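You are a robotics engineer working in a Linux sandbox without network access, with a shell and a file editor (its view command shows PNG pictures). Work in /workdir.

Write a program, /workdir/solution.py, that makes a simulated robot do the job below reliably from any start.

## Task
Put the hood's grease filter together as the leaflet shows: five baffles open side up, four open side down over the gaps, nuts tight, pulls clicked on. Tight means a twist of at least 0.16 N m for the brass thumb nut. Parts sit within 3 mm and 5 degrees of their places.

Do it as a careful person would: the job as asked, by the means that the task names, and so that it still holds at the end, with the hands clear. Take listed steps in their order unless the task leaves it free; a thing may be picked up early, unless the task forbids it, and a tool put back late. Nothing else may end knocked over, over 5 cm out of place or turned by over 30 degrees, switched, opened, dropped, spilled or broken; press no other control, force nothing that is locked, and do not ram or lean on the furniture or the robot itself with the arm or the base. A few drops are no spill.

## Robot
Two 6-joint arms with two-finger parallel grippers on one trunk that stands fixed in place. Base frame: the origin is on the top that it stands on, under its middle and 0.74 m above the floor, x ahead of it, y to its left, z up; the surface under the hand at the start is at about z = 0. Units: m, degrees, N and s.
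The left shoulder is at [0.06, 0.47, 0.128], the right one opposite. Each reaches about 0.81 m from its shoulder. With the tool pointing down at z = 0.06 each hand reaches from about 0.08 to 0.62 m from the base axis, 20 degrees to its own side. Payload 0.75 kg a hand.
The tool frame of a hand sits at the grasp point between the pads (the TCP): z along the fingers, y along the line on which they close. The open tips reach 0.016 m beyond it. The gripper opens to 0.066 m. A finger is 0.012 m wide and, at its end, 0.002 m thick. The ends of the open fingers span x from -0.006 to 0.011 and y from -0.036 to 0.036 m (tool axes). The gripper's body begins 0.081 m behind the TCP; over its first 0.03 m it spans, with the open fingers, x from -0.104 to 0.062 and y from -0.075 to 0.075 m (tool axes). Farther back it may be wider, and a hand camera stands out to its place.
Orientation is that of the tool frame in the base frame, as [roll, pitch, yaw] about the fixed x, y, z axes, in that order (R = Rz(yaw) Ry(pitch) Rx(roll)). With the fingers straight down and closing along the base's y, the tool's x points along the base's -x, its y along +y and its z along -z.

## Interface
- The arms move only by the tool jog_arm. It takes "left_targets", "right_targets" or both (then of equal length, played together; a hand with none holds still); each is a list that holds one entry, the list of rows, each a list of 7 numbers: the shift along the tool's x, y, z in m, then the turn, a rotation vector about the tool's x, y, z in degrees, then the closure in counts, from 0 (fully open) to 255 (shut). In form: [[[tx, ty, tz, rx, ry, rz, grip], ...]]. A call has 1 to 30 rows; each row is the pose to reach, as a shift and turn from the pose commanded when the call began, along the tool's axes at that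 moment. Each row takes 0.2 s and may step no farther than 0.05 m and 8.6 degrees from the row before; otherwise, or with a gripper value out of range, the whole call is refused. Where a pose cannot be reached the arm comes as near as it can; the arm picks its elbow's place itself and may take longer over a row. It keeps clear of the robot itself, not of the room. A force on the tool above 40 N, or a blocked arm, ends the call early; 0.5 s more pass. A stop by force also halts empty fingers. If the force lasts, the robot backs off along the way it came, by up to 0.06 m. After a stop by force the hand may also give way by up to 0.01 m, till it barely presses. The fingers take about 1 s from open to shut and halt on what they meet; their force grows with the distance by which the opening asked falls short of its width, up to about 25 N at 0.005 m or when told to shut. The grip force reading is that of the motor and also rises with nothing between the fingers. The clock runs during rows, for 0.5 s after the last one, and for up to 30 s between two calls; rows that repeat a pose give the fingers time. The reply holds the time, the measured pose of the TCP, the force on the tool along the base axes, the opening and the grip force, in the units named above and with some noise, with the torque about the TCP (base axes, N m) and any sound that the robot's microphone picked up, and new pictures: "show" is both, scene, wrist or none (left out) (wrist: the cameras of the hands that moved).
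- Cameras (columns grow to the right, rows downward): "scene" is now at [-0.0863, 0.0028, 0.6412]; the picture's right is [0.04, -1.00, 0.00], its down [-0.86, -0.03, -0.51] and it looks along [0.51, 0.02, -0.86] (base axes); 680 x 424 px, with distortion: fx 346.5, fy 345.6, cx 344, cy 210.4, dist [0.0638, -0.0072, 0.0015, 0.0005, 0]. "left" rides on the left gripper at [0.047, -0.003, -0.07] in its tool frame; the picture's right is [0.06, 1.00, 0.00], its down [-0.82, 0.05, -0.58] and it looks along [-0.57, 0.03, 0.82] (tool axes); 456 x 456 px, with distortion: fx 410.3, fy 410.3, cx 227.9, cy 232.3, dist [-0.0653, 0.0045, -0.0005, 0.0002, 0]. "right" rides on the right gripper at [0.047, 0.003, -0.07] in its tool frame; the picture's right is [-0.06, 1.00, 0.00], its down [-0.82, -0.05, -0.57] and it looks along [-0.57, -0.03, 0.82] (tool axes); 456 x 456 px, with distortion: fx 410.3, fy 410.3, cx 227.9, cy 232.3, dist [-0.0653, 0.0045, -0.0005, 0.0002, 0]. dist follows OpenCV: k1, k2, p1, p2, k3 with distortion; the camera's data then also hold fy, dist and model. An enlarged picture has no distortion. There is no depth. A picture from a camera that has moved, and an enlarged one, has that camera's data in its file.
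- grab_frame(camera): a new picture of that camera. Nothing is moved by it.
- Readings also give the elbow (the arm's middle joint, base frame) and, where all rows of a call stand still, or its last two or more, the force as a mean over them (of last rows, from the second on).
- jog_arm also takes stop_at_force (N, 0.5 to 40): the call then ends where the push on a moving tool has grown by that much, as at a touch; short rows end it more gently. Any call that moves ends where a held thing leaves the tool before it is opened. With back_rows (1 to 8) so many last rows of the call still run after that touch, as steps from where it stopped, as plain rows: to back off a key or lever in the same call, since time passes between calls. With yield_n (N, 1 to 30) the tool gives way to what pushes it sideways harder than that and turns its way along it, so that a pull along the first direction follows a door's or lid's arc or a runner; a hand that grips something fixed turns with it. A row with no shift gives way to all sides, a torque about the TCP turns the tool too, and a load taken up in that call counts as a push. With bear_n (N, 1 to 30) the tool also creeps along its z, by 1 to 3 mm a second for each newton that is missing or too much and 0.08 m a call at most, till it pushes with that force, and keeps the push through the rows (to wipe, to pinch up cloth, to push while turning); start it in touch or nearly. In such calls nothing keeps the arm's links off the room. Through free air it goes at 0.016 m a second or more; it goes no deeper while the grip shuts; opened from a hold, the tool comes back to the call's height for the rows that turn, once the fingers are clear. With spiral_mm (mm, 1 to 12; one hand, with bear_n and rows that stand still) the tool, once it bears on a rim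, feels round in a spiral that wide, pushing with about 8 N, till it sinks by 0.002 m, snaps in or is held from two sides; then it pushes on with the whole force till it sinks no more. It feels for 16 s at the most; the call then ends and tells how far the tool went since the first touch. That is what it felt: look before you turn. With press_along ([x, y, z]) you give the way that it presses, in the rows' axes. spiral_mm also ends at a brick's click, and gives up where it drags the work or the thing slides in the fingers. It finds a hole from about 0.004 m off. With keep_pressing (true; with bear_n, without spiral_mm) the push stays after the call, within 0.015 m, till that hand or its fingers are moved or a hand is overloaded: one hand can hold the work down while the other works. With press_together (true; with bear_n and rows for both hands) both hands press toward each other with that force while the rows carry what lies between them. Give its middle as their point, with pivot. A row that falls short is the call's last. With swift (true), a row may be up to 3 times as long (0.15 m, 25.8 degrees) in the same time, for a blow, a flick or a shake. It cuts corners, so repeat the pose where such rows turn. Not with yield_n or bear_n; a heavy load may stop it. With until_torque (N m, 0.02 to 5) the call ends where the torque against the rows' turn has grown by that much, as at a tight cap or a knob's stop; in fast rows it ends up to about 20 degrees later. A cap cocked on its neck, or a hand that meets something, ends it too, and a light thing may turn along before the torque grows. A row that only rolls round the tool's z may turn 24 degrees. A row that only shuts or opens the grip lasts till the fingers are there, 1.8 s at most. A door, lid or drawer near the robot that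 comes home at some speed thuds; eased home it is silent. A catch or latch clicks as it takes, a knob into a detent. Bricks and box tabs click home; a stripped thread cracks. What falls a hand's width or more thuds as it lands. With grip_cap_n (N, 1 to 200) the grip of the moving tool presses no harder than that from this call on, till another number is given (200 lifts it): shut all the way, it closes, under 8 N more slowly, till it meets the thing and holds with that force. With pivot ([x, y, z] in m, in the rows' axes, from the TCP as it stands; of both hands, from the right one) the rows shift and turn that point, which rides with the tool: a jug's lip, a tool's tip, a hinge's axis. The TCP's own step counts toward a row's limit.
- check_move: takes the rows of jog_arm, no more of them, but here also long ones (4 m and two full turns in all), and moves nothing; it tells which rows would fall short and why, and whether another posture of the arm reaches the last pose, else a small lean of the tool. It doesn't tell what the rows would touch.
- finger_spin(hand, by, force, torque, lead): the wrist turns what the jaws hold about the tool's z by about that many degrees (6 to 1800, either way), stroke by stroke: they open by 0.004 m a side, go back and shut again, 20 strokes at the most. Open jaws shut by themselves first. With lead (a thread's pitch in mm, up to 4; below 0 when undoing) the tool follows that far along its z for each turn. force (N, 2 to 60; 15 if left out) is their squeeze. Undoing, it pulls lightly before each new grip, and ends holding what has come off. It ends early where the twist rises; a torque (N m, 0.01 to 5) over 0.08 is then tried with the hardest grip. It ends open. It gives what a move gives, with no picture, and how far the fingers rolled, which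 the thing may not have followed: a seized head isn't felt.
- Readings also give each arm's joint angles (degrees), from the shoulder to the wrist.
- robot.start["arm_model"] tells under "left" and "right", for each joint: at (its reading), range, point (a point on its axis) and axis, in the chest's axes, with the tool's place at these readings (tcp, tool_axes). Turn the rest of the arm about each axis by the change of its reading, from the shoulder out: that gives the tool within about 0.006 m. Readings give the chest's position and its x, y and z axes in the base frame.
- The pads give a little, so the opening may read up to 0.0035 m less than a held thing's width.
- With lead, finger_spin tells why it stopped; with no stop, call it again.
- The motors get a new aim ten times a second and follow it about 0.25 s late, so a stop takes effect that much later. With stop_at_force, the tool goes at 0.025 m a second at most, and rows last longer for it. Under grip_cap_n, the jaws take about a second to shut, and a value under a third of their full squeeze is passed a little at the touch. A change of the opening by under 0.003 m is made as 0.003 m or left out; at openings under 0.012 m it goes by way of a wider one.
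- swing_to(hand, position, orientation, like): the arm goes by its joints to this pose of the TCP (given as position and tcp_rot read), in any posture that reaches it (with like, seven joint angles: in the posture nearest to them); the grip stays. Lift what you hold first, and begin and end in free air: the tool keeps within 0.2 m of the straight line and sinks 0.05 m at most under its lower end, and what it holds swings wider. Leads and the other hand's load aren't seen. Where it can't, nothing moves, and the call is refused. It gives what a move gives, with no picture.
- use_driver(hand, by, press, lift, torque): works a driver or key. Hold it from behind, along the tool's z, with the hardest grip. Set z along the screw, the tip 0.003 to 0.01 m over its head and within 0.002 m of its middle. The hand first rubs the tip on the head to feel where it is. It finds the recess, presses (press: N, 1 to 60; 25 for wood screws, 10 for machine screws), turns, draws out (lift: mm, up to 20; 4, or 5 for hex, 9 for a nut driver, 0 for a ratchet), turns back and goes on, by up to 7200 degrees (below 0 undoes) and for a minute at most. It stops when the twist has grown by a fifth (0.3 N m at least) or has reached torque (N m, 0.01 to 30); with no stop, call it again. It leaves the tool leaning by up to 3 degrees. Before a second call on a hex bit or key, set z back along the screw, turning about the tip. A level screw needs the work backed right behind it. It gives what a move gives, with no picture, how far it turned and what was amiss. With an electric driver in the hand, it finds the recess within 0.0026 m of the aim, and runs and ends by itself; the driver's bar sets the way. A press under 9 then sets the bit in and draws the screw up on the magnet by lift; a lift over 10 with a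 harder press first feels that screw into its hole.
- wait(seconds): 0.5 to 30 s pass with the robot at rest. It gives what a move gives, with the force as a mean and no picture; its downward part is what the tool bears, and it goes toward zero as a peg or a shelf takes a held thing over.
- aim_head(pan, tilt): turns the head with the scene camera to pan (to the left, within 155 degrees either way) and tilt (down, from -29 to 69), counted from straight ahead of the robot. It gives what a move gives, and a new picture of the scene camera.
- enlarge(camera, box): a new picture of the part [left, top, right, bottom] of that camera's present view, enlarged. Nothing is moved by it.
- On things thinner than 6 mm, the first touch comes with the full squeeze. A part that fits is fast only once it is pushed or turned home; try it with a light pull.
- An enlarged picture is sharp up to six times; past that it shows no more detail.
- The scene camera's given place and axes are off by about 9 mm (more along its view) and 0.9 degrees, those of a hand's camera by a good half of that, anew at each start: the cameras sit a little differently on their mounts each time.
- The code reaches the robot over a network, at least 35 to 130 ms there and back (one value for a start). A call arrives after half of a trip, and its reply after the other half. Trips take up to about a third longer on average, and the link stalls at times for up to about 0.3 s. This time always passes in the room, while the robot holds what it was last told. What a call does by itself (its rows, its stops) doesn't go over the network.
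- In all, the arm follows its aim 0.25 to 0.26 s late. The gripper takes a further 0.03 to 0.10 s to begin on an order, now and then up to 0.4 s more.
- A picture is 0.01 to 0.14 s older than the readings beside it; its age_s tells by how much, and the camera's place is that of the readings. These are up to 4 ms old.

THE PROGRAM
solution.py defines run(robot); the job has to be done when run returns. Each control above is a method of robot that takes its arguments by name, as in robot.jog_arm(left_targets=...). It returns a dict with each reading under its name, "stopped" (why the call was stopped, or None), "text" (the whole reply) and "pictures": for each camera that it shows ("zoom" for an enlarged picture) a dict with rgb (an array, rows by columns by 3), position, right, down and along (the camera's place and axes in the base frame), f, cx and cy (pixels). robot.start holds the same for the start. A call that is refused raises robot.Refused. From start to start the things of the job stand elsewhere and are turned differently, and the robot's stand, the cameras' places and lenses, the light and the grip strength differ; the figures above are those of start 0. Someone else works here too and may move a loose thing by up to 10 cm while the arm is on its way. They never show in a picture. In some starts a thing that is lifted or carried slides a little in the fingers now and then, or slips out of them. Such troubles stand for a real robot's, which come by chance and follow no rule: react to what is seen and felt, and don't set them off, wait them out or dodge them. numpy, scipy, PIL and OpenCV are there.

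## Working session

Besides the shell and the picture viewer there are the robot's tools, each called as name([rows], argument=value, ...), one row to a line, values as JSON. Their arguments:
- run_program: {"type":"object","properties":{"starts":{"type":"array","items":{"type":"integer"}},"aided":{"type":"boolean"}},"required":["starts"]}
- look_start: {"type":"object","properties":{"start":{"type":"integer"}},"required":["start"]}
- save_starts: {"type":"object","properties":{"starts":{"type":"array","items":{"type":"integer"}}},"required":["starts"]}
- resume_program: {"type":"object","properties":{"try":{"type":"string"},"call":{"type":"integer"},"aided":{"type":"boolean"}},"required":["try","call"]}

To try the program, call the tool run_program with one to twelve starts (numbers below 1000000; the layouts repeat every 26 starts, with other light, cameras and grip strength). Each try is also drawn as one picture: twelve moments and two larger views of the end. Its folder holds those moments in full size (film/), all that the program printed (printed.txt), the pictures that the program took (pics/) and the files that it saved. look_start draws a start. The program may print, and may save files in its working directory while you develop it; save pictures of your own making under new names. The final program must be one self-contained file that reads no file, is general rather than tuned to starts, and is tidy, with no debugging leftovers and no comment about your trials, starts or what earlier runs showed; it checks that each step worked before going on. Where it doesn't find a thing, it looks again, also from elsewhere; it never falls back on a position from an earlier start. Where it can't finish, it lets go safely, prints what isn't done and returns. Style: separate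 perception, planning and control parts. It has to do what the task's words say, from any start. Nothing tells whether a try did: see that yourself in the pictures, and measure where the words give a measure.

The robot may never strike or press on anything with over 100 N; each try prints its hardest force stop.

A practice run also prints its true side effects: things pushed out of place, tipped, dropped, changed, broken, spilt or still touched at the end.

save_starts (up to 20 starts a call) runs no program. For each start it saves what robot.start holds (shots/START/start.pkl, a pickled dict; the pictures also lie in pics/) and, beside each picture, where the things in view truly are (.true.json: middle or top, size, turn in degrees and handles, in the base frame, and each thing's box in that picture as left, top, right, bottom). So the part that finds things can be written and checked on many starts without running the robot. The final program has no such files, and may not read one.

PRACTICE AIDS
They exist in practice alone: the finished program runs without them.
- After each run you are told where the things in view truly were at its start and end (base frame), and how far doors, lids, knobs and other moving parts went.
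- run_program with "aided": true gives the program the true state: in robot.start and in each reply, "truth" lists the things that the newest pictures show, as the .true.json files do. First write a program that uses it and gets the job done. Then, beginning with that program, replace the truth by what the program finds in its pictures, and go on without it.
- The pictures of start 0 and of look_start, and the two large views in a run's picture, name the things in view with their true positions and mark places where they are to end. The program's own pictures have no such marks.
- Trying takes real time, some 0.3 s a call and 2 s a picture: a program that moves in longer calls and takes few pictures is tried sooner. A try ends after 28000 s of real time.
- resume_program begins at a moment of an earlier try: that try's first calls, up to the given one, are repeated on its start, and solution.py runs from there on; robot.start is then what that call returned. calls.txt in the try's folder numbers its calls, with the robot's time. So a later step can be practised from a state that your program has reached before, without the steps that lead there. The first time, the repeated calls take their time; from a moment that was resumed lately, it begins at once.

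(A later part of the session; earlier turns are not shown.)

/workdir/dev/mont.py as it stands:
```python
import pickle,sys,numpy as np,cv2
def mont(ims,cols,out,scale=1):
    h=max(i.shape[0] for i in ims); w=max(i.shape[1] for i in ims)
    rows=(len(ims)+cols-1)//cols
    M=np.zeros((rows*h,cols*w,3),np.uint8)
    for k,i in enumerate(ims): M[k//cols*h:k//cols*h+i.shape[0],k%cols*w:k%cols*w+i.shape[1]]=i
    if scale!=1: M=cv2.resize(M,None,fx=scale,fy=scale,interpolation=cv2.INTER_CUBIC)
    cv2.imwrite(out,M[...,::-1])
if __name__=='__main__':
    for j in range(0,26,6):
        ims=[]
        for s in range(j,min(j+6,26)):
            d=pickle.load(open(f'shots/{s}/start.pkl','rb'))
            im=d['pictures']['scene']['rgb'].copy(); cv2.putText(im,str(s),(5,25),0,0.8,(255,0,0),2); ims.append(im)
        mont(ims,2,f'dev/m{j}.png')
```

```bash
cd /workdir; cat src/g_planner.py src/h_arm.py
```

```text
# ======================================================================================
# Planning
# ======================================================================================

OTHER = dict(zip(SIDES, SIDES[::-1]))
HOPELESS = 1000.0
WIDE_PLAY, NARROW_PLAY = 14 * MM, 8 * MM


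class Setback(Exception):
    """A step didn't work out. The job goes on from what is seen afterwards."""


class Holds:
    """For one arm and a part at one pose, the cheapest way to hold it with each of some grips.

    `cost` is per grip. `tool` is the tool's pose for it, and `place` the one of the part's equivalent poses that
    goes with it. A part that is picked up may be taken at a slant, since it turns as the fingers shut.
    """

    SLANTS = np.radians([0, -7, 7, -14, 14])

    def __init__(self, hand, kind, place, grips, relief, picking=False, most_tilt=38 * DEG):
        slants = self.SLANTS if picking else self.SLANTS[:1]
        places = place @ kind.symmetries
        tools = places[:, None] @ grips[:, None, None] @ np.array([about(PINCH, turn(X, a)) for a in slants])
        tilt = np.arccos(np.clip(-tools[..., 2, 2], -1, 1))
        cost = np.where(tilt <= most_tilt, (tilt / (24 * DEG)) ** 2 + (slants / (10 * DEG)) ** 2, HOPELESS)
        cost[cost < HOPELESS] += self._strain(hand, tools[cost < HOPELESS])
        opening = kind.width + (WIDE_PLAY if picking else NARROW_PLAY)
        cost[cost < HOPELESS] += hindrance(relief, tools[cost < HOPELESS], opening)
        rows = np.arange(len(grips))
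        spin, slant = np.unravel_index(cost.reshape(len(grips), -1).argmin(axis=1), cost.shape[1:])
        self.tool, self.place = tools[rows, spin, slant], places[spin]
        self.cost = cost[rows, spin, slant] + (kind.mass * 9.81 * grips[:, 0, 3] / 0.04) ** 2

    @staticmethod
    def _strain(hand, tools):
        """The cost of joints near their ends at these poses, above them and on the way in."""
        leeway = np.minimum(hand.leeway(tools), hand.leeway(shift(z=0.03) @ tools))
        leeway[:, 2] += 3 * DEG * (leeway[:, 2] > 0)
        leeway = np.minimum(leeway.min(axis=1), np.delete(hand.leeway(tools @ shift(z=-0.06)), 2, axis=1).min(axis=1))
        roll = np.abs(hand.joints_for(tools)[:, 5])
        return np.where(leeway > 0, 0.6 * (1 - leeway / (6 * DEG)).clip(0) + 0.03 * roll, HOPELESS)


def hindrance(relief, tools, opening):
    """The cost of coming close to other things with the hand at each of these poses."""
    probes = hand_probes(round(opening / MM))
    points = carry(tools, probes) - np.outer(probes[:, 2] < -45 * MM, Z * 8 * MM)
    tight, roomy = relief.headroom(points), relief.headroom(points, roomy=True)
    return np.where(tight > -2.5 * MM, 0.5 * (0.5 - tight / MM).clip(0) + 1.0 * (roomy < -2.5 * MM), HOPELESS)


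def can_share(kind, grips, others):
    """Whether two hands can hold a part together, for each grip, each other grip and each of the part's symmetries.

    They come from opposite sides, with the fingers apart or crossed.
    """
    first, second = grips[:, None, None], (kind.symmetries @ others[:, None])[None]
    facing, along = ((first[..., :3, k] * second[..., :3, k]).sum(axis=-1) for k in (2, 1))
    apart = np.linalg.norm(carry(first, [PINCH]) - carry(second, [PINCH]), axis=-1)[..., 0]
    return (facing < -0.45) & ((apart > 28 * MM) | (np.abs(along) < 0.15))


class Ways:
    """The costs of getting a part of one kind to a seat: directly, from hand to hand, or set down in between."""

    HANDOVER, RELAY = 4.0, 3.0

    def __init__(self, bench, kind, grips):
        self.bench, self.kind, self.grips, self.relief = bench, kind, grips, bench.relief()
        self.sharing = np.where(can_share(kind, grips, grips).any(axis=2), self.HANDOVER, HOPELESS)
        if kind.is_round:
            self.sharing += 2 + 3 * (1 + np.outer(grips[:, 2, 2], grips[:, 2, 2]))
        self.spots = [(self.holds(place, self.relief), self.holds(place, self.relief, picking=True))
                      for place in self._free_places()]

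    def holds(self, place, relief, **options):
        return {side: Holds(hand, self.kind, place, self.grips, relief, **options)
                for side, hand in self.bench.hands.items()}

    def _free_places(self):
        """Poses on level, empty spots: some between the arms, and some before each of them."""
        kind, chosen = self.kind, []
        half = np.abs(kind.shape.corners[:, :2]).max(axis=0) + 12 * MM
        footprint = np.array([(x, y, 0) for x in np.linspace(-half[0], half[0], math.ceil(half[0] / (4 * MM)))
                              for y in np.linspace(-half[1], half[1], 7)])
        yaws = [0] if kind.is_round else [0, math.pi / 2]
        places = np.array([flat(x, y, 0, yaw) for x in np.arange(0.11, 0.46, 0.012)
                           for y in np.arange(-0.42, 0.42, 0.012) for yaw in yaws])
        heights = self.relief.under(carry(places, footprint))
        places[:, 2, 3] = heights.max(axis=1)
        free = (np.ptp(heights, axis=1) < MM) & (places[:, 2, 3] < 11 * MM)
        free &= (np.abs(carry(inv(self.bench.frame.pose()), places[:, :3, 3])[:, :2]) > 0.14).any(axis=1)
        places = places[free]
        for anchor in [(0.22, 0.0)] * (6 if kind.is_round else 2) + [(0.3, 0.27), (0.3, -0.27)]:
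            if len(places):
                chosen.append(places[np.linalg.norm(places[:, :2, 3] - anchor, axis=1).argmin()])
                places = places[np.linalg.norm(places[:, :2, 3] - chosen[-1][:2, 3], axis=1) > 0.03]
        return [kind.resting(rest, *place[:3, 3], heading(place)) for place in chosen
                for rest in kind.rests[:1 if kind.is_round else 2]]

    def _unseen(self, hand):
        """The cost of grips with which the hand's camera sees neither end of the part."""
        ends = carry(np.linalg.inv(self.grips @ hand.camera.nominal), self.kind.ends)
        return 2.0 * ~(np.abs(ends[..., 1]) < 0.5 * ends[..., 2]).any(axis=1)

    def to(self, seat):
        """For each side and grip, what it costs to go on directly, by the other hand, and by way of each spot."""
        at_seat = self.holds(self.bench.frame.pose() @ seat.above(0), self.relief, most_tilt=32 * DEG)
        direct = {side: 1.5 * at_seat[side].cost + self._unseen(hand) for side, hand in self.bench.hands.items()}
        best = direct
        for _ in range(3):
            onward = [self.RELAY + min((picks[side].cost + best[side]).min() for side in SIDES) for _, picks in self.spots]
            options = {side: np.array([direct[side], (self.sharing + best[OTHER[side]]).min(axis=1),
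                                       *(puts[side].cost + rest for (puts, _), rest in zip(self.spots, onward))])
                       for side in SIDES}
            best = {side: options[side].min(axis=0) for side in SIDES}
        return options, at_seat


class Planner:
    """Chooses which part goes where, by which hand and way."""

    def __init__(self, bench):
        self.bench, self.hands = bench, bench.hands
        self.random = np.random.default_rng(0)
        turns = Rotation.random(8000, random_state=0).as_matrix()
        self.meeting_poses = np.array([pose(self.random.uniform((0.18, -0.1, 0.16), (0.36, 0.1, 0.28)), r) for r in turns])

    def _whim(self, thing, count):
        """Random costs that grow with a thing's setbacks, so that what failed isn't simply repeated."""
        return self.random.random(count) * thing.setbacks

    def next_pick(self, seats, later_seats):
        """The seat to fill next, the part for it, the side, and the tool's pose and the part's pose for the pick.

        The parts are shared out over the seats of later steps too.
        """
        kind = seats[0].kind
        things, wanted = self.bench.loose(kind), seats + [seat for seat in later_seats if seat.kind is kind]
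        ways = Ways(self.bench, kind, kind.grips)
        onward = np.array([[ways.to(seat)[0][side].min(axis=0) for side in SIDES] for seat in wanted])
        picks = [ways.holds(thing.pose(), self.bench.relief([thing]), picking=True) for thing in things]
        taking = np.array([[holds[side].cost + self._whim(thing, len(kind.grips)) + thing.setbacks for side in SIDES]
                           for thing, holds in zip(things, picks)])
        total = (taking[:, None] + onward[None]).reshape(len(things), len(wanted), -1)
        cheapest = total.min(axis=2).clip(max=HOPELESS)
        pairs = zip(*linear_sum_assignment(cheapest + 100 * (np.arange(len(wanted)) >= len(seats))))
        cost, i, j = min((cheapest[i, j], i, j) for i, j in pairs if j < len(seats))
        if cost >= HOPELESS:
            i, j = np.unravel_index(cheapest[:, :len(seats)].argmin(), (len(things), len(seats)))
        if cheapest[i, j] >= HOPELESS:
            raise Setback(f"no {kind.name} can be taken and brought to its seat")
        side, grip = divmod(int(total[i, j].argmin()), len(kind.grips))
        holds = picks[i][SIDES[side]]
        return wanted[j], things[i], SIDES[side], holds.tool[grip], holds.place[grip]

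    def next_move(self, side, thing, seat):
        """What to do with a held part: ("seat", its pose there), ("pass", meeting) or ("set down", its pose)."""
        kind, grip = thing.kind, inv(thing.local())
        ways = Ways(self.bench, kind, np.array([*kind.grips, grip]))
        options, at_seat = ways.to(seat)
        costs = options[side][:, -1]
        costs[2:] = np.minimum(costs[2:], [HOPELESS / 2 + puts[side].cost[-1] for puts, _ in ways.spots])
        for choice in np.argsort(costs):
            if costs[choice] >= HOPELESS:
                break
            if choice == 0:
                return "seat", at_seat[side].place[-1]
            if choice > 1:
                return "set down", ways.spots[choice - 2][0][side].place[-1]
            taking = (ways.sharing[-1] + options[OTHER[side]].min(axis=0))[:-1]
            meeting = self._meeting(side, thing, [kind.grips[k] for k in np.argsort(taking)[:12] if taking[k] < HOPELESS])
            if meeting:
                return "pass", meeting
        raise Setback(f"there is no way on with the {kind.name} in the {side} hand")

    def spot(self, side, thing):
        """The pose at which a held part is most easily set down."""
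        ways = Ways(self.bench, thing.kind, inv(thing.local())[None])
        holds = min((puts[side] for puts, _ in ways.spots), key=lambda holds: holds.cost[0], default=None)
        if holds is None or holds.cost[0] >= HOPELESS:
            raise Setback(f"there is no place to set the {thing.kind.name} down")
        return holds.place[0]

    def _meeting(self, side, thing, grips):
        """For passing a part on: the giver's tool pose, a symmetry of the part and the taker's grip; or None."""
        kind, held, relief = thing.kind, inv(thing.local()), self.bench.relief()
        giver, taker = self.hands[side], self.hands[OTHER[side]]
        probes = hand_probes(round((kind.width + WIDE_PLAY) / MM))
        for grip in grips:
            found = []
            for spin in kind.symmetries[can_share(kind, held[None], grip[None])[0, 0]]:
                between_hands = inv(held) @ spin @ grip
                points = carry(between_hands, probes)
                if min(fingers(round(kind.width / MM)).distance(points).min(), GRIPPER.distance(points).min() - 0.01) < 2.5 * MM:
                    continue
                giving, taking = self.meeting_poses, self.meeting_poses @ between_hands
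                leeway = np.min([hand.leeway(tools @ shift(z=-back)).min(axis=1) for back in (0, 0.08)
                                 for hand, tools in ((giver, giving), (taker, taking))], axis=0)
                effort = sum(np.abs(hand.joints_for(tools)[:, [3, 5]]).sum(axis=1)
                             for hand, tools in ((giver, giving), (taker, taking)))
                cost = 3 * (1 - leeway / (20 * DEG)).clip(0) + 0.25 * effort + 8 * giving[:, 2, 3]
                for k in np.argsort(np.where(leeway > 4 * DEG, cost, np.inf))[:min(40, (leeway > 4 * DEG).sum())]:
                    points = np.vstack([carry(giving[k], probes), carry(taking[k], probes),
                                        carry(giving[k] @ thing.local(), kind.shape.corners)])
                    if relief.headroom(points, roomy=True) > 0.04:
                        found.append((cost[k], giving[k], spin, grip))
                        break
            if found:
                return min(found, key=lambda option: option[0])[1:]
        return None

    def frame_pull(self):
        """How to draw the frame closer, so that the far studs are in easy reach: side, grip and way, or None."""
        frame, relief = self.bench.frame, self.bench.relief([self.bench.frame])
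        for way in np.arange(40, 9, -3) * MM:
            end = frame.pose() @ shift(-way)
            swept = carry(end, [(-0.136 - s, y, 0) for s in np.arange(-way, 0.012, 0.003) for y in np.arange(-0.144, 0.145, 0.003)])
            studs = end @ np.array([shift(-0.121, y, 0.054) @ turn(Y, math.pi) for y in (-0.1, 0.1)])
            waists = np.max([np.where(hand.leeway(studs)[:, 2] > 0, hand.leeway(studs)[:, 0], 0) for hand in self.hands.values()], axis=0)
            if relief.under(swept).max() > 0 or waists.min() < 2.5 * DEG or end[0, 3] < 0.3:
                continue
            costs = np.array([sum(Holds(hand, FRAMES, place, FRAMES.grips, relief).cost for place in (frame.pose(), end))
                              for hand in self.hands.values()])
            side, grip = np.unravel_index(costs.argmin(), costs.shape)
            if costs.min() < HOPELESS:
                return SIDES[side], FRAMES.grips[grip], way
        return None

    def upright_hand(self, point, opening, without):
        """The side that comes down on a point most nearly upright, and the range of roll that is free there."""
        relief, options = self.bench.relief(without), []
        for side, hand in self.hands.items():
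            joints = hand.joints_for(hand.leaned(pose(point, turn(Y, math.pi))))
            rolls = np.arange(-168, 169, 6) * DEG
            tools = np.array([hand.links(np.r_[joints[:5], roll])[2] for roll in rolls])
            free = (hindrance(relief, tools, opening) < HOPELESS) & (hand.linkage.leeway(joints)[:5].min() > 0)
            runs = [[roll for _, roll in run] for ok, run in itertools.groupby(zip(free, rolls), lambda pair: pair[0]) if ok]
            if runs:
                run = max(runs, key=len)
                options.append((-tools[0, 2, 2] + 1e-4 * len(run), side, (run[0], run[-1])))
        if not options:
            raise Setback("neither hand can come down on the place")
        return max(options)[1:]

    def viewpoint(self, side, point, distance, yaws, lean):
        """A tool pose at which the hand's camera looks at a point, or at the nearest place that it can."""
        hand = self.hands[side]
        tools = np.array([turn(Z, yaw) @ turn(Y, math.pi + lean) for yaw in yaws])
        cameras = tools @ hand.camera.nominal
        ideal = point - distance * cameras[:, :3, 2] - cameras[:, :3, 3]
        home = np.array([0.27, 0.6 * hand.linkage.shoulder[1], ideal[0, 2]])
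        tools = np.array([pose(at + share * (home - at), tool) for share in np.linspace(0, 1, 30) for at, tool in zip(ideal, tools)])
        clear = self.bench.relief().headroom(carry(tools, hand_probes(66)), roomy=True) > 0.04
        return tools[np.argmax(clear & (hand.leeway(tools).min(axis=1) > 3 * DEG))]

    def path(self, side, start, goal):
        """Joint angles that lead from start to goal clear of the things, the leaflet and the other arm."""
        hand, other = self.hands[side], self.hands[OTHER[side]]
        relief, probes = self.bench.relief(), hand_probes(round(hand.opening / MM))[::2]
        solids = other.solids(other.joints)
        if self.bench.held(side):
            probes = np.vstack([probes, carry(self.bench.held(side).local(), self.bench.held(side).shape.skin(15 * MM))])
        if self.bench.held(other.side):
            solids.append((self.bench.held(other.side).shape, self.bench.held(other.side).pose()))

        def room(joints):
            points = carry(hand.links(joints)[2], probes)
            return min(relief.headroom(points, roomy=True), *(shape.distance(carry(inv(at), points)).min() for shape, at in solids))

        def stretch(a, b):
            return list(np.linspace(a, b, 2 + int(np.abs((b - a) * [1, 1, 1, 0.5, 0.5, 0.35]).max() / (1.5 * DEG)))[1:])

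        needed = min(25 * MM, room(start) - 2 * MM, room(goal) - 2 * MM)
        for attempt in range(400):
            via = (start + goal) / 2 + self.random.normal(size=6) * min(attempt, 100) * 0.008 * np.array([0.6, 0.5, 0.7, 1, 1, 2])
            via = via.clip(hand.linkage.lowest, hand.linkage.highest) if attempt else via
            path = stretch(start, via) + stretch(via, goal)
            if all(room(path[k]) >= needed for k in self.random.permutation(len(path))):
                return path
        raise Setback(f"there is no free way for the {side} arm")
# ======================================================================================
# Control: one arm
# ======================================================================================

class Link:
    """Passes calls to the robot and their readings to the hands."""

    def __init__(self, robot, hands):
        self.robot, self.hands, self.reply = robot, hands, robot.start

    def call(self, name, **arguments):
        try:
            reply = getattr(self.robot, name)(**arguments)
        except self.robot.Refused as refusal:
            raise Setback(f"{name} was refused: {refusal}") from refusal
        if "left_position" in reply:
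            self.reply = reply
            for hand in self.hands.values():
                hand.read(reply)
        return reply


class Arm:
    """Moves one arm. Its joints are soft and rub, so each command allows for the sag and friction expected.

    `goal` holds the joint angles at which it is meant to be, and `aim` the pose last commanded for them.
    """

    ROW_SHIFT, ROW_TURN, ROW_ROLL = 0.042, 7.4 * DEG, 23 * DEG

    def __init__(self, link, hand):
        self.link, self.hand, self.side = link, hand, hand.side
        self.closure, self.load = 0, 0.0
        self.bias = np.zeros(6)
        self.lose_track()

    def softness(self, joints):
        """How far each joint rests beyond its command, and by how much friction can hold it to either side."""
        torques = self.hand.linkage.weight_torques(joints, self.load)
        sag = np.radians([0, 0.133, 0.16, 0.6, 0.6, 0] * torques) + self.bias
        return sag, np.radians([0.13, 0.15 + 0.07 * abs(torques[1]), 0.4, 0.17, 0.25, 0.15])

    def lose_track(self):
        """Guesses the commanded pose from the readings, after a call that went its own way."""
        self.goal = self.hand.joints
        self.aim = self.hand.linkage.tool(self.goal - self.softness(self.goal)[0])
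        self.tracked = False

    def regain_track(self):
        """Sets the commanded pose outright. The tool has to be in free air."""
        angles = Rotation.from_matrix(self.aim[:3, :3]).as_euler("xyz", degrees=True)
        self.link.call("swing_to", hand=self.side, position=self.aim[:3, 3].tolist(), orientation=angles.tolist(),
                       like=self.link.reply[self.side + "_joint angles"])
        self.tracked = True

    def _jog(self, steps, **options):
        rows = [[*map(float, step[:3]), *(float(angle) / DEG for angle in step[3:]), self.closure] for step in steps]
        reply = self.link.call("jog_arm", **{self.side + "_targets": [rows]}, **options)
        return reply["stopped"] or ("out of reach" if "out of reach" in reply["text"] else None)

    def _play(self, commands):
        """Sends joint commands as rows."""
        for first in range(0, len(commands), 22):
            poses = [self.hand.linkage.tool(joints) for joints in commands[first:first + 22]]
            stopped = self._jog([offset(inv(self.aim) @ p) for p in poses])
            if stopped:
                self.lose_track()
                raise Setback(f"the {self.side} arm stopped: {stopped}")
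            self.aim = poses[-1]

    def follow(self, path, pace=1.0):
        """Runs along a list of joint angles, with a gentle start and stop."""
        path = np.vstack([self.goal, *path])
        steps = [gap(a, b) for a, b in itertools.pairwise(map(self.hand.linkage.tool, path))]
        rows = np.cumsum([0] + [1e-6 + max(norm(s[:3]) / self.ROW_SHIFT, norm(s[3:]) / self.ROW_TURN) for s in steps])
        count = math.ceil(rows[-1] / pace) + 2
        speeds = np.minimum(np.minimum(np.arange(count) + 1, count - np.arange(count)), 3)
        marks = np.cumsum(np.r_[0, speeds]) / speeds.sum() * rows[-1]
        points = np.column_stack([np.interp(marks, rows, angles) for angles in path.T])
        commands = []
        for before, joints in itertools.pairwise(points):
            sag, friction = self.softness(joints)
            commands.append(joints - sag + friction * np.tanh((joints - before) / (0.03 * DEG)))
        self.goal = path[-1]
        self._play(commands)

    def intended(self):
        """The true pose at which the tool is meant to be."""
        return self.hand.links(self.goal)[2]

    def slide(self, *targets, pace=0.5):
        """Moves the tool along straight lines through true poses."""
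        path = []
        for start, end in itertools.pairwise([self.intended(), *targets]):
            step = gap(start, end)
            count = math.ceil(max(norm(step[:3]) / (10 * MM), norm(step[3:]) / (3 * DEG), 0.1))
            path += [self.hand.joints_for(self.hand.leaned(moved(start, step * (k + 1) / count))) for k in range(count)]
        self.follow(path, pace)

    def learn_sag(self):
        """Takes in by how much the joints missed their goal. The tool has to be in free air."""
        self.bias += 0.6 * np.clip(self.hand.joints - self.goal, -0.8 * DEG, 0.8 * DEG)
        self.goal = self.hand.joints

    def roll(self, angle, **options):
        """Rolls the tool about its own axis. Returns whether it was stopped on the way."""
        count = math.ceil(abs(angle) / self.ROW_ROLL)
        stopped = self._jog([np.r_[0, 0, 0, 0, 0, share] for share in np.linspace(0, angle, count + 1)[1:]], **options)
        if stopped:
            self.aim, self.tracked = self.hand.reading, False
            self.goal = np.r_[self.goal[:5], self.hand.joints[5]]
        else:
            self.aim = self.aim @ turn(Z, angle)
            self.goal = self.goal + [0, 0, 0, 0, 0, angle]
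        return bool(stopped)

    def twist(self):
        """The torque that resists a forward roll, in N m, with the wrist's own friction."""
        return -float(self.hand.reading[:3, 2] @ self.link.reply[self.side + "_ft_torque"])

    def ask_opening(self, width):
        """Sets the opening that the next rows ask for."""
        self.closure = int(np.clip(round(255 * (1 - width / FULL_OPENING)), 0, 255))

    def open_to(self, width):
        self.ask_opening(width)
        if self._jog([np.zeros(6)]):
            self.lose_track()
```

```bash
cd /workdir; cat src/i_skills.py
```

```text
# ======================================================================================
# Control: the steps of the work
# ======================================================================================

class Skills:
    """The handling steps. Each looks before it acts, checks its result and raises a Setback if that is wrong."""

    SLIDE_IN_HAND = spread((6, 0.3, 4), (0.5, 5, 0.5))
    FRAME_NUDGE = spread((5, 5, 0), (0, 0, 1.2))
    PARK = np.radians([58, -5, 100, 0, 85, 0])
    SEATED = 2.5 * MM
    WANTED_TWIST, LEAST_TWIST = 0.25, 0.19

    def __init__(self, link, bench, eyes, finder, planner):
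        self.link, self.bench, self.eyes, self.finder, self.planner = link, bench, eyes, finder, planner
        self.arms = {side: Arm(link, hand) for side, hand in bench.hands.items()}
        self.frame = bench.frame

    # --- getting about

    def travel(self, side, joints):
        arm = self.arms[side]
        if not arm.tracked:
            arm.regain_track()
        arm.follow(self.planner.path(side, arm.goal, joints))

    def parked(self, side):
        return np.abs(self.arms[side].goal - self.PARK * [self.arms[side].hand.linkage.outward, 1, 1, 1, 1, 1]).max() < 3 * DEG

    def park(self, side):
        if not self.parked(side):
            self.travel(side, self.PARK * [self.arms[side].hand.linkage.outward, 1, 1, 1, 1, 1])

    def go_to(self, side, tool):
        """Brings a hand to a pose in free air, with the other arm out of the way."""
        hand = self.arms[side].hand
        self.park(OTHER[side])
        self.travel(side, hand.joints_for(hand.leaned(tool)).clip(hand.linkage.lowest, hand.linkage.highest))

    def rise(self, side, back=0.0):
        """Draws the tool back along its own axis by `back`, and then up until it is above everything."""
        arm = self.arms[side]
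        drawn = arm.intended() @ shift(z=-back)
        arm.slide(drawn, shift(z=max(0.0, 0.105 - drawn[2, 3])) @ drawn)

    def get_clear(self, side):
        """Gets a hand into free air from wherever a setback has left it."""
        arm, thing = self.arms[side], self.bench.held(side)
        if thing and not self.grips(side, thing.kind):
            self.finder.lose(thing)
            thing, arm.load = None, 0.0
        if not thing and arm.closure == 255:
            arm.open_to(max(arm.hand.opening + NARROW_PLAY, 0.04))
        if not self.parked(side):
            self.rise(side, 0.0 if thing else 0.05)

    # --- looking

    def see_frame(self, view):
        """Follows the frame, which the work may push about a little, by its edges and those of its bars."""
        self.frame.loosen(spread((0.2, 0.2, 0), (0, 0, 0.05)))
        seen = self.eyes.see(view, self.frame, 0.45, self.FRAME_NUDGE)
        for thing in self.bench.found():
            if thing.kind is BARS and thing.parent is self.frame:
                seen = self.eyes.see(view, thing, 0.6) or seen
        return seen

    def grips(self, side, kind):
        """Whether the shut fingers stand as far apart as they do on a part of this kind."""
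        return -4 * MM < self.arms[side].hand.opening - kind.width < 3 * MM

    def watch(self, side, thing, head=False):
        """Looks at a held part, which may have slid in the fingers, and at the frame."""
        if not self.grips(side, thing.kind):
            raise Setback(f"the {thing.kind.name} has left the {side} hand")
        views = [self.eyes.from_hand(side)]
        if head:
            views.append(self.eyes.from_head(carry(thing.pose(), thing.shape.corners), 0.04))
        for view in views:
            self.see_frame(view)
            self.eyes.see(view, thing, 0.5, self.SLIDE_IN_HAND)

    # --- picking up

    def _close_on(self, side, thing, grip):
        """Goes in to a grip with a last look on the way, shuts the fingers and takes the part as held."""
        arm, hand = self.arms[side], self.arms[side].hand
        arm.slide(thing.pose() @ grip @ shift(z=-0.028))
        if not self.eyes.see(self.eyes.from_hand(side), thing, 0.5, spread((4, 4, 1), (1, 1, 2))):
            raise Setback(f"the {thing.kind.name} doesn't show between the fingers")
        arm.learn_sag()
        arm.slide(thing.pose() @ grip, pace=0.25)
        x, _, z, _, pitch, _ = offset(inv(hand.pose()) @ thing.pose() @ grip)
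        arm.open_to(0.0)
        if not self.grips(side, thing.kind):
            raise Setback(f"the {side} hand missed the {thing.kind.name}")
        square = turn(X, math.atan(grip[1, 2] / grip[1, 1]))
        thing.put(hand, nudge([x, 0, z, 0, pitch, 0]) @ inv(grip @ about(PINCH, square)), spread((1, 0.4, 1), (0.7, 1, 0.5)))
        arm.load = thing.kind.mass

    def pick(self, side, thing, tool, place):
        """Picks a part up. Returns False, with the hand above it, if it lies so differently that the plan is void."""
        arm, spin = self.arms[side], inv(thing.pose()) @ place
        arm.ask_opening(thing.kind.width + WIDE_PLAY)
        self.go_to(side, tool @ shift(z=-0.09))
        thing.set_loose(thing.pose() @ spin, spread(0, 0))
        if not self.finder.confirm(self.eyes.from_hand(side), thing, max(0.5, 0.7 - 0.07 * thing.setbacks)):
            self.finder.lose(thing)
            raise Setback(f"the {thing.kind.name} isn't where it was")
        change = gap(place, thing.pose())
        if norm(change[:3]) > 8 * MM or norm(change[3:]) > (10 + 5 * thing.setbacks) * DEG:
            thing.setbacks += 0.5
            return False
        self._close_on(side, thing, inv(place) @ tool)
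        self.rise(side)
        self.watch(side, thing)
        return True

    def pass_on(self, side, thing, giving, spin, grip):
        """Hands a part to the other hand."""
        taker = self.arms[OTHER[side]]
        self.go_to(side, giving)
        self.watch(side, thing, head=True)
        thing.put(thing.parent, thing.local() @ spin, spread(1.5, 1))
        taker.ask_opening(thing.kind.width + WIDE_PLAY + 4 * MM)
        self.travel(taker.side, taker.hand.joints_for(thing.pose() @ grip @ shift(z=-0.075)))
        taker.learn_sag()
        if not self.eyes.see(self.eyes.from_hand(taker.side), thing, 0.5, spread(4, 2)):
            raise Setback(f"the {thing.kind.name} doesn't show to the other hand")
        self._close_on(taker.side, thing, grip)
        giver = self.arms[side]
        giver.open_to(thing.kind.width + WIDE_PLAY + 4 * MM)
        giver.load = 0.0
        giver.slide(giver.intended() @ shift(z=-0.075))
        self.park(side)
        self.watch(taker.side, thing)

    # --- putting down

    def _let_go(self, side, thing):
        arm, place = self.arms[side], thing.pose()
        arm.open_to(thing.kind.width + NARROW_PLAY)
        arm.load = 0.0
        thing.set_loose(place, spread((2, 2, 1.5), 1))
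        self.rise(side, 0.04)

    def set_down(self, side, thing, place):
        """Lays a held part on a free spot."""
        arm = self.arms[side]
        self.go_to(side, shift(z=0.075) @ place @ inv(thing.local()))
        self.watch(side, thing)
        arm.slide(shift(z=0.012) @ place @ inv(thing.local()))
        self.watch(side, thing, head=True)
        arm.learn_sag()
        arm.slide(shift(z=-MM) @ place @ inv(thing.local()), pace=0.15)
        self._let_go(side, thing)
        thing.set_loose(place, spread((3, 3, 0.5), 1))

    def lay_in(self, side, thing, seat, place):
        """Lowers a held part into its seat. Returns False if it has slid so far that the plan is void."""
        arm, spin = self.arms[side], inv(self.frame.pose() @ seat.above(0)) @ place

        def goal(height):
            return self.frame.pose() @ seat.above(height) @ spin

        def tool(height):
            return goal(height) @ inv(thing.local())

        def sinks_to(height):
            arm.slide(tool(height), pace=0.1)
            self.watch(side, thing)
            if thing.misfit(goal(height))[1] > 3.5 * MM:
                arm.slide(*(shift(r * math.cos(a), r * math.sin(a)) @ tool(height)
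                            for r, a in zip([2.5 * MM] * 8 + [0], np.arange(9) * math.pi / 4)), pace=0.05)
                self.watch(side, thing)
            return thing.misfit(goal(height))[1] <= 3.5 * MM

        hover = seat.entry + 5 * MM
        self.go_to(side, tool(max(hover + 0.03, 0.09 - goal(0)[2, 3])))
        for _ in range(3):
            self.watch(side, thing)
            if arm.hand.leeway(np.array([tool(0), tool(hover)])).min() < -0.5 * DEG:
                self.rise(side)
                return False
            for attempt in range(4):
                arm.slide(tool(hover), pace=0.3)
                self.watch(side, thing, head=attempt == 0)
                arm.learn_sag()
                if thing.misfit(goal(hover))[0] < (0.8 + 0.2 * attempt) * MM:
                    break
            if (seat.entry < 12 * MM or sinks_to(seat.entry - 8 * MM)) and sinks_to(-1.5 * MM):
                break
            arm.slide(shift(z=hover + 2 * MM) @ arm.intended())
        else:
            raise Setback(f"the {seat.name} doesn't go into its seat")
        self._let_go(side, thing)
        if not self.sits(side, thing, seat, seat.above(0) @ spin):
            raise Setback(f"the {seat.name} doesn't lie in its seat")
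        seat.thing = thing
        return True

    def sits(self, side, thing, seat, local):
        """Whether the hand's and the head's camera show a part at this pose in the frame. If not, it counts as loose."""
        thing.put(self.frame, local, spread((0.6, 0.6, 0.5), 0.3))
        seen = False
        for view in (self.eyes.from_hand(side), self.eyes.from_head(carry(thing.pose(), thing.shape.corners), 0.05)):
            self.see_frame(view)
            jump = spread((3, 3, 5), 8) if thing.kind.is_round else spread((2.5, 2.5, 8), (4, 3, 1))
            seen = self.eyes.see(view, thing, 0.42, jump) or seen
        if seen and max(thing.misfit(self.frame.pose() @ local)) < self.SEATED:
            return True
        thing.set_loose(thing.pose(), spread(2, 2))
        if not seen:
            self.finder.lose(thing)
        return False

    # --- work on the frame

    def draw_frame(self, side, grip, way):
        """Draws the frame towards the robot by its near rail."""
        arm = self.arms[side]
        arm.ask_opening(FRAMES.width + WIDE_PLAY + 4 * MM)
        self.go_to(side, self.frame.pose() @ grip @ shift(z=-0.08))
        if not self.see_frame(self.eyes.from_hand(side)):
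            raise Setback("the frame doesn't show")
        arm.slide(self.frame.pose() @ grip)
        arm.open_to(0.0)
        start, backward = arm.hand.pose(), -self.frame.pose()[:3, 0]
        for _ in range(2):
            left = way - gap(start, arm.hand.pose())[:3] @ backward
            arm.slide(pose(backward * np.clip(left, 0, way)) @ arm.intended(), pace=0.2)
        self.frame.set_loose(pose(gap(start, arm.hand.pose())[:3] * [1, 1, 0]) @ self.frame.pose(), spread((4, 4, 0.05), (0.05, 0.05, 2)))
        arm.slide(arm.hand.pose())
        arm.open_to(FRAMES.width + WIDE_PLAY + 4 * MM)
        self.rise(side, 0.04)
        self.see_frame(self.eyes.from_head(carry(self.frame.pose(), FRAME.corners)))
        self.see_frame(self.eyes.from_hand(side))

    def _upright(self, side, point, roll):
        """The tool's pose, as upright as can be, with its axis through a point 12 mm ahead of it, at this roll."""
        hand = self.arms[side].hand
        tool = hand.leaned(pose(point + 12 * MM * Z, turn(Y, math.pi)))
        tool = hand.links(np.r_[hand.joints_for(tool)[:5], roll])[2]
        return pose(point - 12 * MM * tool[:3, 2], tool)

    def screw(self, seat):
        """Runs a nut down its stud, stroke by stroke, and tightens it."""
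        nut, opening = seat.thing, NUTS.width + 11 * MM

        def centre():
            return (self.frame.pose() @ seat.place)[:3, 3] + 3 * MM * Z

        side, (first, last) = self.planner.upright_hand(centre() + 12 * MM * Z, opening, [nut])
        arm, stroke = self.arms[side], min(270, (last - first - 45 * DEG) // (45 * DEG) * 45) * DEG
        arm.ask_opening(opening)
        self.go_to(side, self._upright(side, centre() + 0.045 * Z, first))
        self.see_frame(self.eyes.from_hand(side))
        arm.slide(self._upright(side, centre() + 0.02 * Z, first))
        self.see_frame(self.eyes.from_hand(side))
        arm.learn_sag()
        frictions, turned, twist = [0.04], 0.0, 0.0
        for count in itertools.count():
            if count % 3 == 0:
                self.see_frame(self.eyes.from_hand(side))
                arm.slide(self._upright(side, centre(), first), pace=0.2)
            arm.open_to(0.0)
            if not self.grips(side, NUTS):
                seat.thing = None
                self.finder.lose(nut)
                raise Setback("the thumb nut isn't on its stud")
            if arm.roll(stroke, until_torque=0.06):
                twist = self._tighten(arm, last, np.median(frictions))
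            else:
                frictions.append(arm.twist())
            turned += arm.goal[5] - first
            arm.open_to(opening)
            if twist >= self.LEAST_TWIST or turned > 12 * 2 * math.pi:
                break
            arm.roll(first - arm.goal[5])
        self.rise(side, 0.03)
        if not self.sits(side, nut, seat, seat.place) or twist < self.LEAST_TWIST:
            nut.found = True
            nut.put(self.frame, seat.above(0), spread((0.6, 0.6, 3), 0.3))
            raise Setback("the thumb nut isn't tight on its bar")
        seat.done = True

    def _tighten(self, arm, last_roll, friction):
        """Turns on in small steps until the nut holds the wanted twist. Returns the highest twist reached."""
        highest = arm.twist() - friction
        for _ in range(10):
            if highest >= self.WANTED_TWIST or arm.goal[5] > last_roll - 2 * DEG:
                break
            arm.follow([arm.goal + [0, 0, 0, 0, 0, min(max((self.WANTED_TWIST - highest) * 50, 3), 8) * DEG]])
            highest = max(highest, arm.twist() - friction)
        arm.follow([arm.goal - [0, 0, 0, 0, 0, 3 * DEG]])
        return highest

    def press(self, seat):
        """Pushes a pull down with the shut fingertips until it is heard to snap on."""
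        pull = seat.thing

        def tool(height):
            top = (self.frame.pose() @ seat.place)[:3, 3] + (14 * MM + height) * Z
            return self._upright(side, top, roll) @ shift(-FINGER_MIDDLE, 0, -4 * MM)

        side, rolls = self.planner.upright_hand(pull.pose()[:3, 3] + 0.03 * Z, 0.0, [pull])
        arm, roll = self.arms[side], np.clip(self.arms[side].goal[5], *rolls)
        arm.ask_opening(0.0)
        self.go_to(side, tool(0.04))
        for height in (0.012, 0.005):
            self.see_frame(self.eyes.from_hand(side))
            arm.learn_sag()
            arm.slide(tool(height), pace=0.3)
        for depth in np.arange(4, 29, 3) * MM:
            arm.slide(tool(-depth), pace=0.1)
            seat.done = any(sound in self.link.reply["text"] for sound in ("snap", "click"))
            if seat.done:
                break
        arm.slide(tool(0.02))
        arm.ask_opening(FULL_OPENING)
        self.rise(side)
        if not self.sits(side, pull, seat, seat.place) and not seat.done:
            seat.thing = None
        if not seat.done:
            raise Setback("the pull didn't snap on")
```

```bash
cd /workdir; cat src/j_job.py dev/load.py dev/helpers.py dev/edit.py dev/mm.py
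```

```text
# ======================================================================================
# The job
# ======================================================================================

class Job:
    """Works through the leaflet's steps, one move at a time, and plans anew after each."""

    MOST_SETBACKS, MOST_MOVES = 10, 24
    PARTS = (BARS, MATS, BAFFLES, NUTS, PULLS)

    def __init__(self, robot):
        self.bench = Bench(robot.start)
        link = Link(robot, self.bench.hands)
        self.eyes = Eyes(link, self.bench)
        self.finder, self.planner = Finder(self.eyes), Planner(self.bench)
        self.skills = Skills(link, self.bench, self.eyes, self.finder, self.planner)
        self.steps = leaflet_steps()
        self.prepared, self.drawn = 0, False
        self.thing = self.seat = None
        self.searched_for = set()

    def open_seats(self):
        """The seats that are not done, step by step."""
        steps = [[seat for seat in step if not seat.done] for step in self.steps]
        return [step for step in steps if step]

    def work(self):
        """Goes on until all is done, or until one seat has taken too many tries."""
        preparations = [self.find_frame, *(functools.partial(self.calibrate, side) for side in SIDES), self.survey,
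                        self.draw_frame]
        setbacks = moves = 0
        while self.open_seats() and setbacks <= self.MOST_SETBACKS and moves <= self.MOST_MOVES:
            left = sum(map(len, self.open_seats())) - self.prepared
            try:
                if self.prepared < len(preparations):
                    preparations[self.prepared]()
                    self.prepared += 1
                else:
                    self.advance()
            except Setback as setback:
                print(f"Trying again: {setback}.")
                setbacks += 1
                self.recover()
            moves += 1
            if sum(map(len, self.open_seats())) - self.prepared < left:
                setbacks = moves = 0

    def finish(self):
        """Puts down what is still held, takes the hands away and tells what isn't done."""
        for side in SIDES:
            for _ in range(3):
                try:
                    if self.bench.held(side):
                        self.skills.set_down(side, self.bench.held(side), self.planner.spot(side, self.bench.held(side)))
                    self.skills.park(side)
                    break
                except Setback:
                    self.recover()
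        undone = [seat.name for step in self.open_seats() for seat in step]
        print("Not done: " + ", ".join(undone) + "." if undone else "The grease filter is put together.")

    # --- getting ready

    def find_frame(self):
        for side in SIDES:
            self.skills.park(side)
        for areas in ([box((0.15, 0.55), (-0.33, 0.33), (0,))], Finder.TILES):
            self.finder.search([FRAMES], areas, 0.65)
        if not self.bench.frame.found:
            raise Setback("the frame doesn't show")
        self.finder.find_leaflet()

    def calibrate(self, side):
        """Looks at the frame from several postures, which shows how the arm and its camera truly stand."""
        arm = self.skills.arms[side]
        outward, seen = arm.hand.linkage.outward, 0
        for opening, (x, y), distance, yaw, lean in ((66, (0, 0.05), 0.34, 0, 10), (50, (0.02, 0.02), 0.26, -40, 5),
                                                     (None, (0.06, 0.08), 0.22, 35, -5), (None, (-0.06, 0.06), 0.22, -80, 15),
                                                     (None, (0.03, 0.1), 0.2, 0, -10)):
            point = carry(self.bench.frame.pose(), [(x, y * outward, 0.02)])[0]
            arm.ask_opening(opening * MM if opening else FULL_OPENING)
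            self.skills.go_to(side, self.planner.viewpoint(side, point, distance, [yaw * outward * DEG], lean * DEG))
            view = self.eyes.from_hand(side)
            if opening:
                self.eyes.see_fingers(view, side)
            seen += self.eyes.see(view, self.bench.frame, 0.6)
        if seen < 3:
            raise Setback(f"the {side} hand's camera doesn't show the frame")

    def survey(self):
        for side in SIDES:
            self.skills.park(side)
        self.finder.search(self.PARTS, Finder.TILES, 0.7)
        self.bench.fixtures += [(BAR_RESTS, bar.pose()) for bar in self.bench.loose(BARS)]

    def draw_frame(self):
        plan = self.planner.frame_pull()
        if plan and not self.drawn:
            self.drawn = True
            self.skills.draw_frame(*plan)

    # --- the work

    def advance(self):
        """Makes the next move: fastens a part that lies on its seat, goes on with a held one, or picks one up."""
        seats, *later = self.open_seats()
        laid = next((seat for seat in seats if seat.thing), None)
        side = next((side for side in SIDES if self.bench.held(side)), None)
        if laid:
            self.thing = laid.thing
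            (self.skills.screw if laid.kind is NUTS else self.skills.press)(laid)
        elif side:
            self.carry_on(side, self.bench.held(side), self.seat)
        else:
            self.look_for(seats[0].kind)
            self.seat, self.thing, side, tool, place = self.planner.next_pick(seats, sum(later, []))
            self.skills.pick(side, self.thing, tool, place)

    def carry_on(self, side, thing, seat):
        move, plan = self.planner.next_move(side, thing, seat)
        if move == "pass":
            self.skills.pass_on(side, thing, *plan)
        elif move == "set down":
            self.skills.set_down(side, thing, plan)
        elif self.skills.lay_in(side, thing, seat, plan):
            seat.done = not seat.proud

    def look_for(self, kind):
        """Searches for the missing parts of a kind: where they were, all over, and then with the hands' cameras."""
        missing = self.bench.missing(kind)
        if not missing or (self.bench.loose(kind) and self.searched_for.issuperset(missing)):
            return
        for side in SIDES:
            self.skills.park(side)
        last_seen = [thing.pose()[:3, 3] * [1, 1, 0] for thing in missing if thing.pose()[0, 3]]
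        self.finder.search([kind], [point + box((-0.22, 0.22), (-0.24, 0.24), (0,)) for point in last_seen], 0.68)
        self.finder.search([kind], Finder.TILES, 0.68)
        for x, y in ((0.13, 0.63), (0.4, 0.6), (0.6, 0.35), (0.35, 0.33), (0.1, 0.2), (0.32, 0.05)):
            for side in SIDES[::-1]:
                if self.bench.missing(kind):
                    point = np.array([x, y * self.bench.hands[side].linkage.outward, 0])
                    self.skills.go_to(side, self.planner.viewpoint(side, point, 0.34, np.arange(8) * 45 * DEG, 15 * DEG))
                    self.finder.search_view([kind], self.eyes.from_hand(side), 0.62)
        if self.bench.missing(kind):
            for side in SIDES:
                self.skills.park(side)
            self.finder.search([kind], Finder.TILES, 0.55)
        self.searched_for = set(self.bench.missing(kind))
        if not self.bench.loose(kind):
            raise Setback(f"no {kind.name} is to be seen")

    def recover(self):
        """Brings both hands into free air after a setback, and notes a part that has left the fingers."""
        if self.thing:
            self.thing.setbacks += 1
        for side in sorted(SIDES, key=lambda side: self.bench.held(side) is not None):
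            try:
                self.skills.get_clear(side)
            except Setback as setback:
                print(f"While getting clear, {setback}.")


def run(robot):
    job = Job(robot)
    job.work()
    job.finish()
"""exec this to get the src modules plus debugging helpers (they live in module 'sol', so that states can be pickled)"""
import glob,os,sys,types
sys.path.insert(0,'/workdir/dev')
sol=sys.modules['sol']=types.ModuleType('sol')
for _f in sorted(glob.glob('/workdir/src/[a-z]_*.py'))+['/workdir/dev/helpers.py']: exec(compile(open(_f).read(),_f,'exec'),sol.__dict__)
globals().update({k:v for k,v in sol.__dict__.items() if not k.startswith('__') and k!='run'})
import glob,os,sys,time,pickle,traceback
from mont import mont
np.set_printoptions(suppress=True,linewidth=200,precision=2)
def mmd(g): return np.r_[g[:3]*1000,g[3:]/DEG].round(1)
def P(T): return '(%.0f %.0f %.1f yaw %.1f tilt %.1f)'%(*T[:3,3]*1000,heading(T)/DEG,math.acos(np.clip(T[2,2],-1,1))/DEG)
def draw(fit,k=1,im=None):
    if im is None: im=cv2.resize(fit.view.rgb,None,fx=k,fy=k,interpolation=cv2.INTER_CUBIC)
    if len(fit.chosen) and hasattr(fit,'found') and len(fit.found)==len(fit.chosen):
        for u,v,f in zip(fit.pixels(fit.unknowns,-0.0003),fit.pixels(fit.unknowns,0.0003),fit.found):
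            cv2.line(im,tuple((((u+.5)*k-.5)*16).astype(int)),tuple((((v+.5)*k-.5)*16).astype(int)),(0,255,0) if f>.5 else (255,0,0),1,cv2.LINE_AA,4)
    return im
def save(name,im): cv2.imwrite(name,np.ascontiguousarray(im[...,::-1]))
NAMES={id(k.shape):k.name.split()[-1] for k in KINDS}
class Dbg:
    n=0; t0=time.time(); calls=0; time=0; file=None; view=None; im=None; name=None; row=0; robot=None; fits=[]; stop=None
class Halt(BaseException): pass
def log(*a):
    if Dbg.file is None: Dbg.file=open('log.txt','a')
    print('[%d %.0fs]'%(Dbg.calls,Dbg.time),*a,file=Dbg.file,flush=True)
SHARED={k:v for k,v in globals().items() if isinstance(v,(Shape,Kind))}
class _P(pickle.Pickler):
    def persistent_id(self,o):
        if isinstance(o,(Shape,Kind)):
            for k,v in SHARED.items():
                if v is o: return k
        if o is Dbg.robot and o is not None: return 'robot'
        if isinstance(o,np.ndarray) and o.shape==(8000,4,4): return 'meet'
class _U(pickle.Unpickler):
    def persistent_load(self,k):
        if k=='meet': return Planner(type('B',(),{'hands':0})).meeting_poses
        return Dbg.robot if k=='robot' else SHARED[k]
def checkpoint(job):
    os.makedirs('ck',exist_ok=True)
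    w=job.eyes.wide; keep=(w.rgb,w.log,w._maps); w.rgb=w.log=None; w._maps={}
    l=job.eyes.link; r=l.reply; l.reply={k:v for k,v in r.items() if k!='pictures'}
    with open('ck/%04d.pkl'%Dbg.calls,'wb') as f: _P(f).dump(job)
    w.rgb,w.log,w._maps=keep; l.reply=r
def restore(run,call):
    with open('/workdir/runs/%s/ck/%04d.pkl'%(run,call),'rb') as f: state=_U(f).load()
    Dbg.calls=call
    return state
def wrap_method(cls,name,before=None,after=None):
    f0=getattr(cls,name)
    def f(self,*a,**k):
        if before: before(self,*a,**k)
        t=time.time(); r=f0(self,*a,**k)
        if after: after(self,r,time.time()-t,*a,**k)
        return r
    f.__name__=name; setattr(cls,name,f)
def F(arm): return np.array(arm.link.reply[arm.side+'_force']).round(0)
def instrument(robot,pics=True):
    Dbg.robot=robot
    os.makedirs('fits',exist_ok=True)
    def fitted(self,f,dt,view,camera,body,shape,blockers):
        f.name=NAMES.get(id(shape),'fingers'); f.ch=mmd(offset(inv(f.place(np.zeros(6)))@f.place(f.unknowns)))
        f.im=draw(f) if pics else None
        if Dbg.view is not view: Dbg.view,Dbg.im,Dbg.name,Dbg.row=view,view.rgb.copy(),'fits/%04d.jpg'%Dbg.calls,0
        Dbg.fits.append(f)
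    wrap_method(Belief,'fit',after=fitted)
    def show(f,tag):
        log('   ',tag,'H' if f.view.size[0]>460 else 'w',f.name,'%.2f ext %.0f u %.1f'%(f.support,f.extent,norm(f.unknowns)),f.ch,'of',' '.join('%.2f'%g.support for g in Dbg.fits),'(#%d)'%[g is f for g in Dbg.fits].index(True)); Dbg.fits=[]
        if pics:
            m=(f.im!=f.view.rgb).any(2); Dbg.im[m]=f.im[m]; Dbg.row+=1
            cv2.putText(Dbg.im,'c%d %s %s %.2f'%(Dbg.calls,tag,f.name,f.support),(4,14+13*Dbg.row),0,0.4,(255,255,0),1); cv2.imwrite(Dbg.name,Dbg.im[...,::-1],[cv2.IMWRITE_JPEG_QUALITY,90])
    wrap_method(Belief,'accept',before=lambda self,f:show(f,'ok'))
    def flush(*a,**k):
        if Dbg.fits: show(max(Dbg.fits,key=lambda f:f.merit),'NO')
    for c,n in ((Eyes,'see'),(Eyes,'see_fingers'),(Finder,'confirm'),(Finder,'_verify')): wrap_method(c,n,after=flush)
    wrap_method(Finder,'_best',before=lambda self,v,t,places,*a:(flush(),log('  try',t.kind.name,P(places[0]))))
    c0=Link.call
    def call(self,name,**kw):
        flush()
        try: r=c0(self,name,**kw)
        except Exception as e:
            log('REFUSED',name,e); raise
        Dbg.calls+=1; Dbg.time=r.get('time',Dbg.time)
        if r.get('stopped'): log('STOPPED',name,r['stopped'])
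        extra=[l for l in r['text'].split('\n') if not l.startswith(('time','left_','right_','chest','head pan','left joints','right joints'))]
        if extra and name not in('enlarge','grab_frame','check_move','aim_head','swing_to'): log('TEXT',name,extra)
        return r
    Link.call=call
    def world(self,*a,**k):
        for t in self.bench.things: log('  thing',t.kind.name,P(t.pose()) if t.found else 'MISSING')
    wrap_method(Job,'survey',after=world)
    def step(self):
        checkpoint(self); log('CK real %.0f'%(time.time()-Dbg.t0),'open',[len(s) for s in self.open_seats()])
        if Dbg.stop and Dbg.stop(self): raise Halt
    for n in ('advance','survey','draw_frame'): wrap_method(Job,n,before=step)
    wrap_method(Job,'calibrate',after=lambda self,r,dt,s:log('calibrated',s,self.bench.belief.mean[self.bench.hands[s].zeros]/DEG,'cam',mmd(self.bench.belief.mean[self.bench.hands[s].camera.block]),'head',mmd(self.bench.belief.mean[self.eyes.head.block])))
    wrap_method(Job,'recover',before=lambda self:log('SETBACK',sys.exc_info()[1]))
    wrap_method(Planner,'next_pick',after=lambda self,r,dt,*a:log('PICK',r[0].name,(r[0].place[:2,3]*1000),r[2],P(r[4]),'grip',mmd(offset(inv(r[4])@r[3]@turn(Y,math.pi))),'%.1fs'%dt))
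    wrap_method(Planner,'next_move',after=lambda self,r,dt,s,t,seat:log('MOVE',r[0],s,P(r[1][0] if r[0]=='pass' else r[1]),'held',mmd(offset(inv(t.local())@turn(Y,math.pi))),*(['then',mmd(offset(r[1][2]@turn(Y,math.pi)))] if r[0]=='pass' else []),'%.1fs'%dt))
    wrap_method(Planner,'frame_pull',after=lambda self,r,dt:log('PULL FRAME',r and (r[0],r[2])))
    wrap_method(Planner,'upright_hand',after=lambda self,r,dt,*a:log('UPRIGHT',r[0],np.degrees(r[1])))
    wrap_method(Thing,'misfit',after=lambda self,r,dt,T:log('  misfit %.1f %.1f'%(r[0]*1000,r[1]*1000),mmd(gap(T,self.pose()))))
    wrap_method(Arm,'learn_sag',before=lambda self:log('  dq',self.side[0],(self.hand.joints-self.goal)/DEG,'bias',self.bias/DEG))
    wrap_method(Arm,'open_to',after=lambda self,r,dt,w:log('  open',self.side[0],'%.0f -> %.1f'%(w*1000,self.hand.opening*1000),F(self),mmd(gap(self.intended(),self.hand.pose()))))
    wrap_method(Arm,'slide',after=lambda self,r,dt,*a,**k:log('  slid',self.side[0],'%.0f'%(self.hand.pose()[2,3]*1000),mmd(gap(a[-1],self.hand.pose())),F(self)))
    wrap_method(Arm,'roll',after=lambda self,r,dt,a,**k:a>0 and log('  roll %.0f'%(self.goal[5]/DEG),'twist %.2f'%self.twist(),'STOP'*r))
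    wrap_method(Skills,'_tighten',after=lambda self,r,dt,*a:log('  tightened %.2f'%r,'friction %.2f'%a[2]))
def dev_run(robot,resume=None,stop=None):
    instrument(robot); Dbg.stop=stop
    try:
        job=restore(*resume) if resume else Job(robot)
        job.work(); job.finish(); log('END real %.0f'%(time.time()-Dbg.t0),[len(s) for s in job.open_seats()])
    except Halt: log('HALT')
    except Exception:
        log('CRASH',traceback.format_exc()); raise
DOWN=rot(Y*math.pi)
def down(x,y,z,yaw=0,lean=0): return pose((x,y,z),rot(Z*yaw*DEG)@rot(-Y*lean*DEG)@DOWN)
def sub(p,*pairs):
    p='/workdir/src/'+p if '/' not in p else p
    s=open(p).read()
    for a,b in pairs:
        assert s.count(a)==1,(p,a,s.count(a))
        s=s.replace(a,b)
    open(p,'w').write(s)
def cut(p,a,b,new):
    p='/workdir/src/'+p if '/' not in p else p
    s=open(p).read(); assert s.count(a)==1,(a,s.count(a)); i=s.index(a); j=s.index(b,i) if b else len(s); open(p,'w').write(s[:i]+new+s[j:])
import sys,cv2,numpy as np
from mont import mont
# usage: mm.py out cols scale files...
out,cols,scale=sys.argv[1],int(sys.argv[2]),float(sys.argv[3])
ims=[]
for f in sys.argv[4:]:
    im=cv2.imread(f)[...,::-1].copy()
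    cv2.putText(im,f.split('/')[-1][:-4],(3,14),0,0.5,(255,0,0),1)
    ims.append(im)
mont(ims,cols,out,scale)
```

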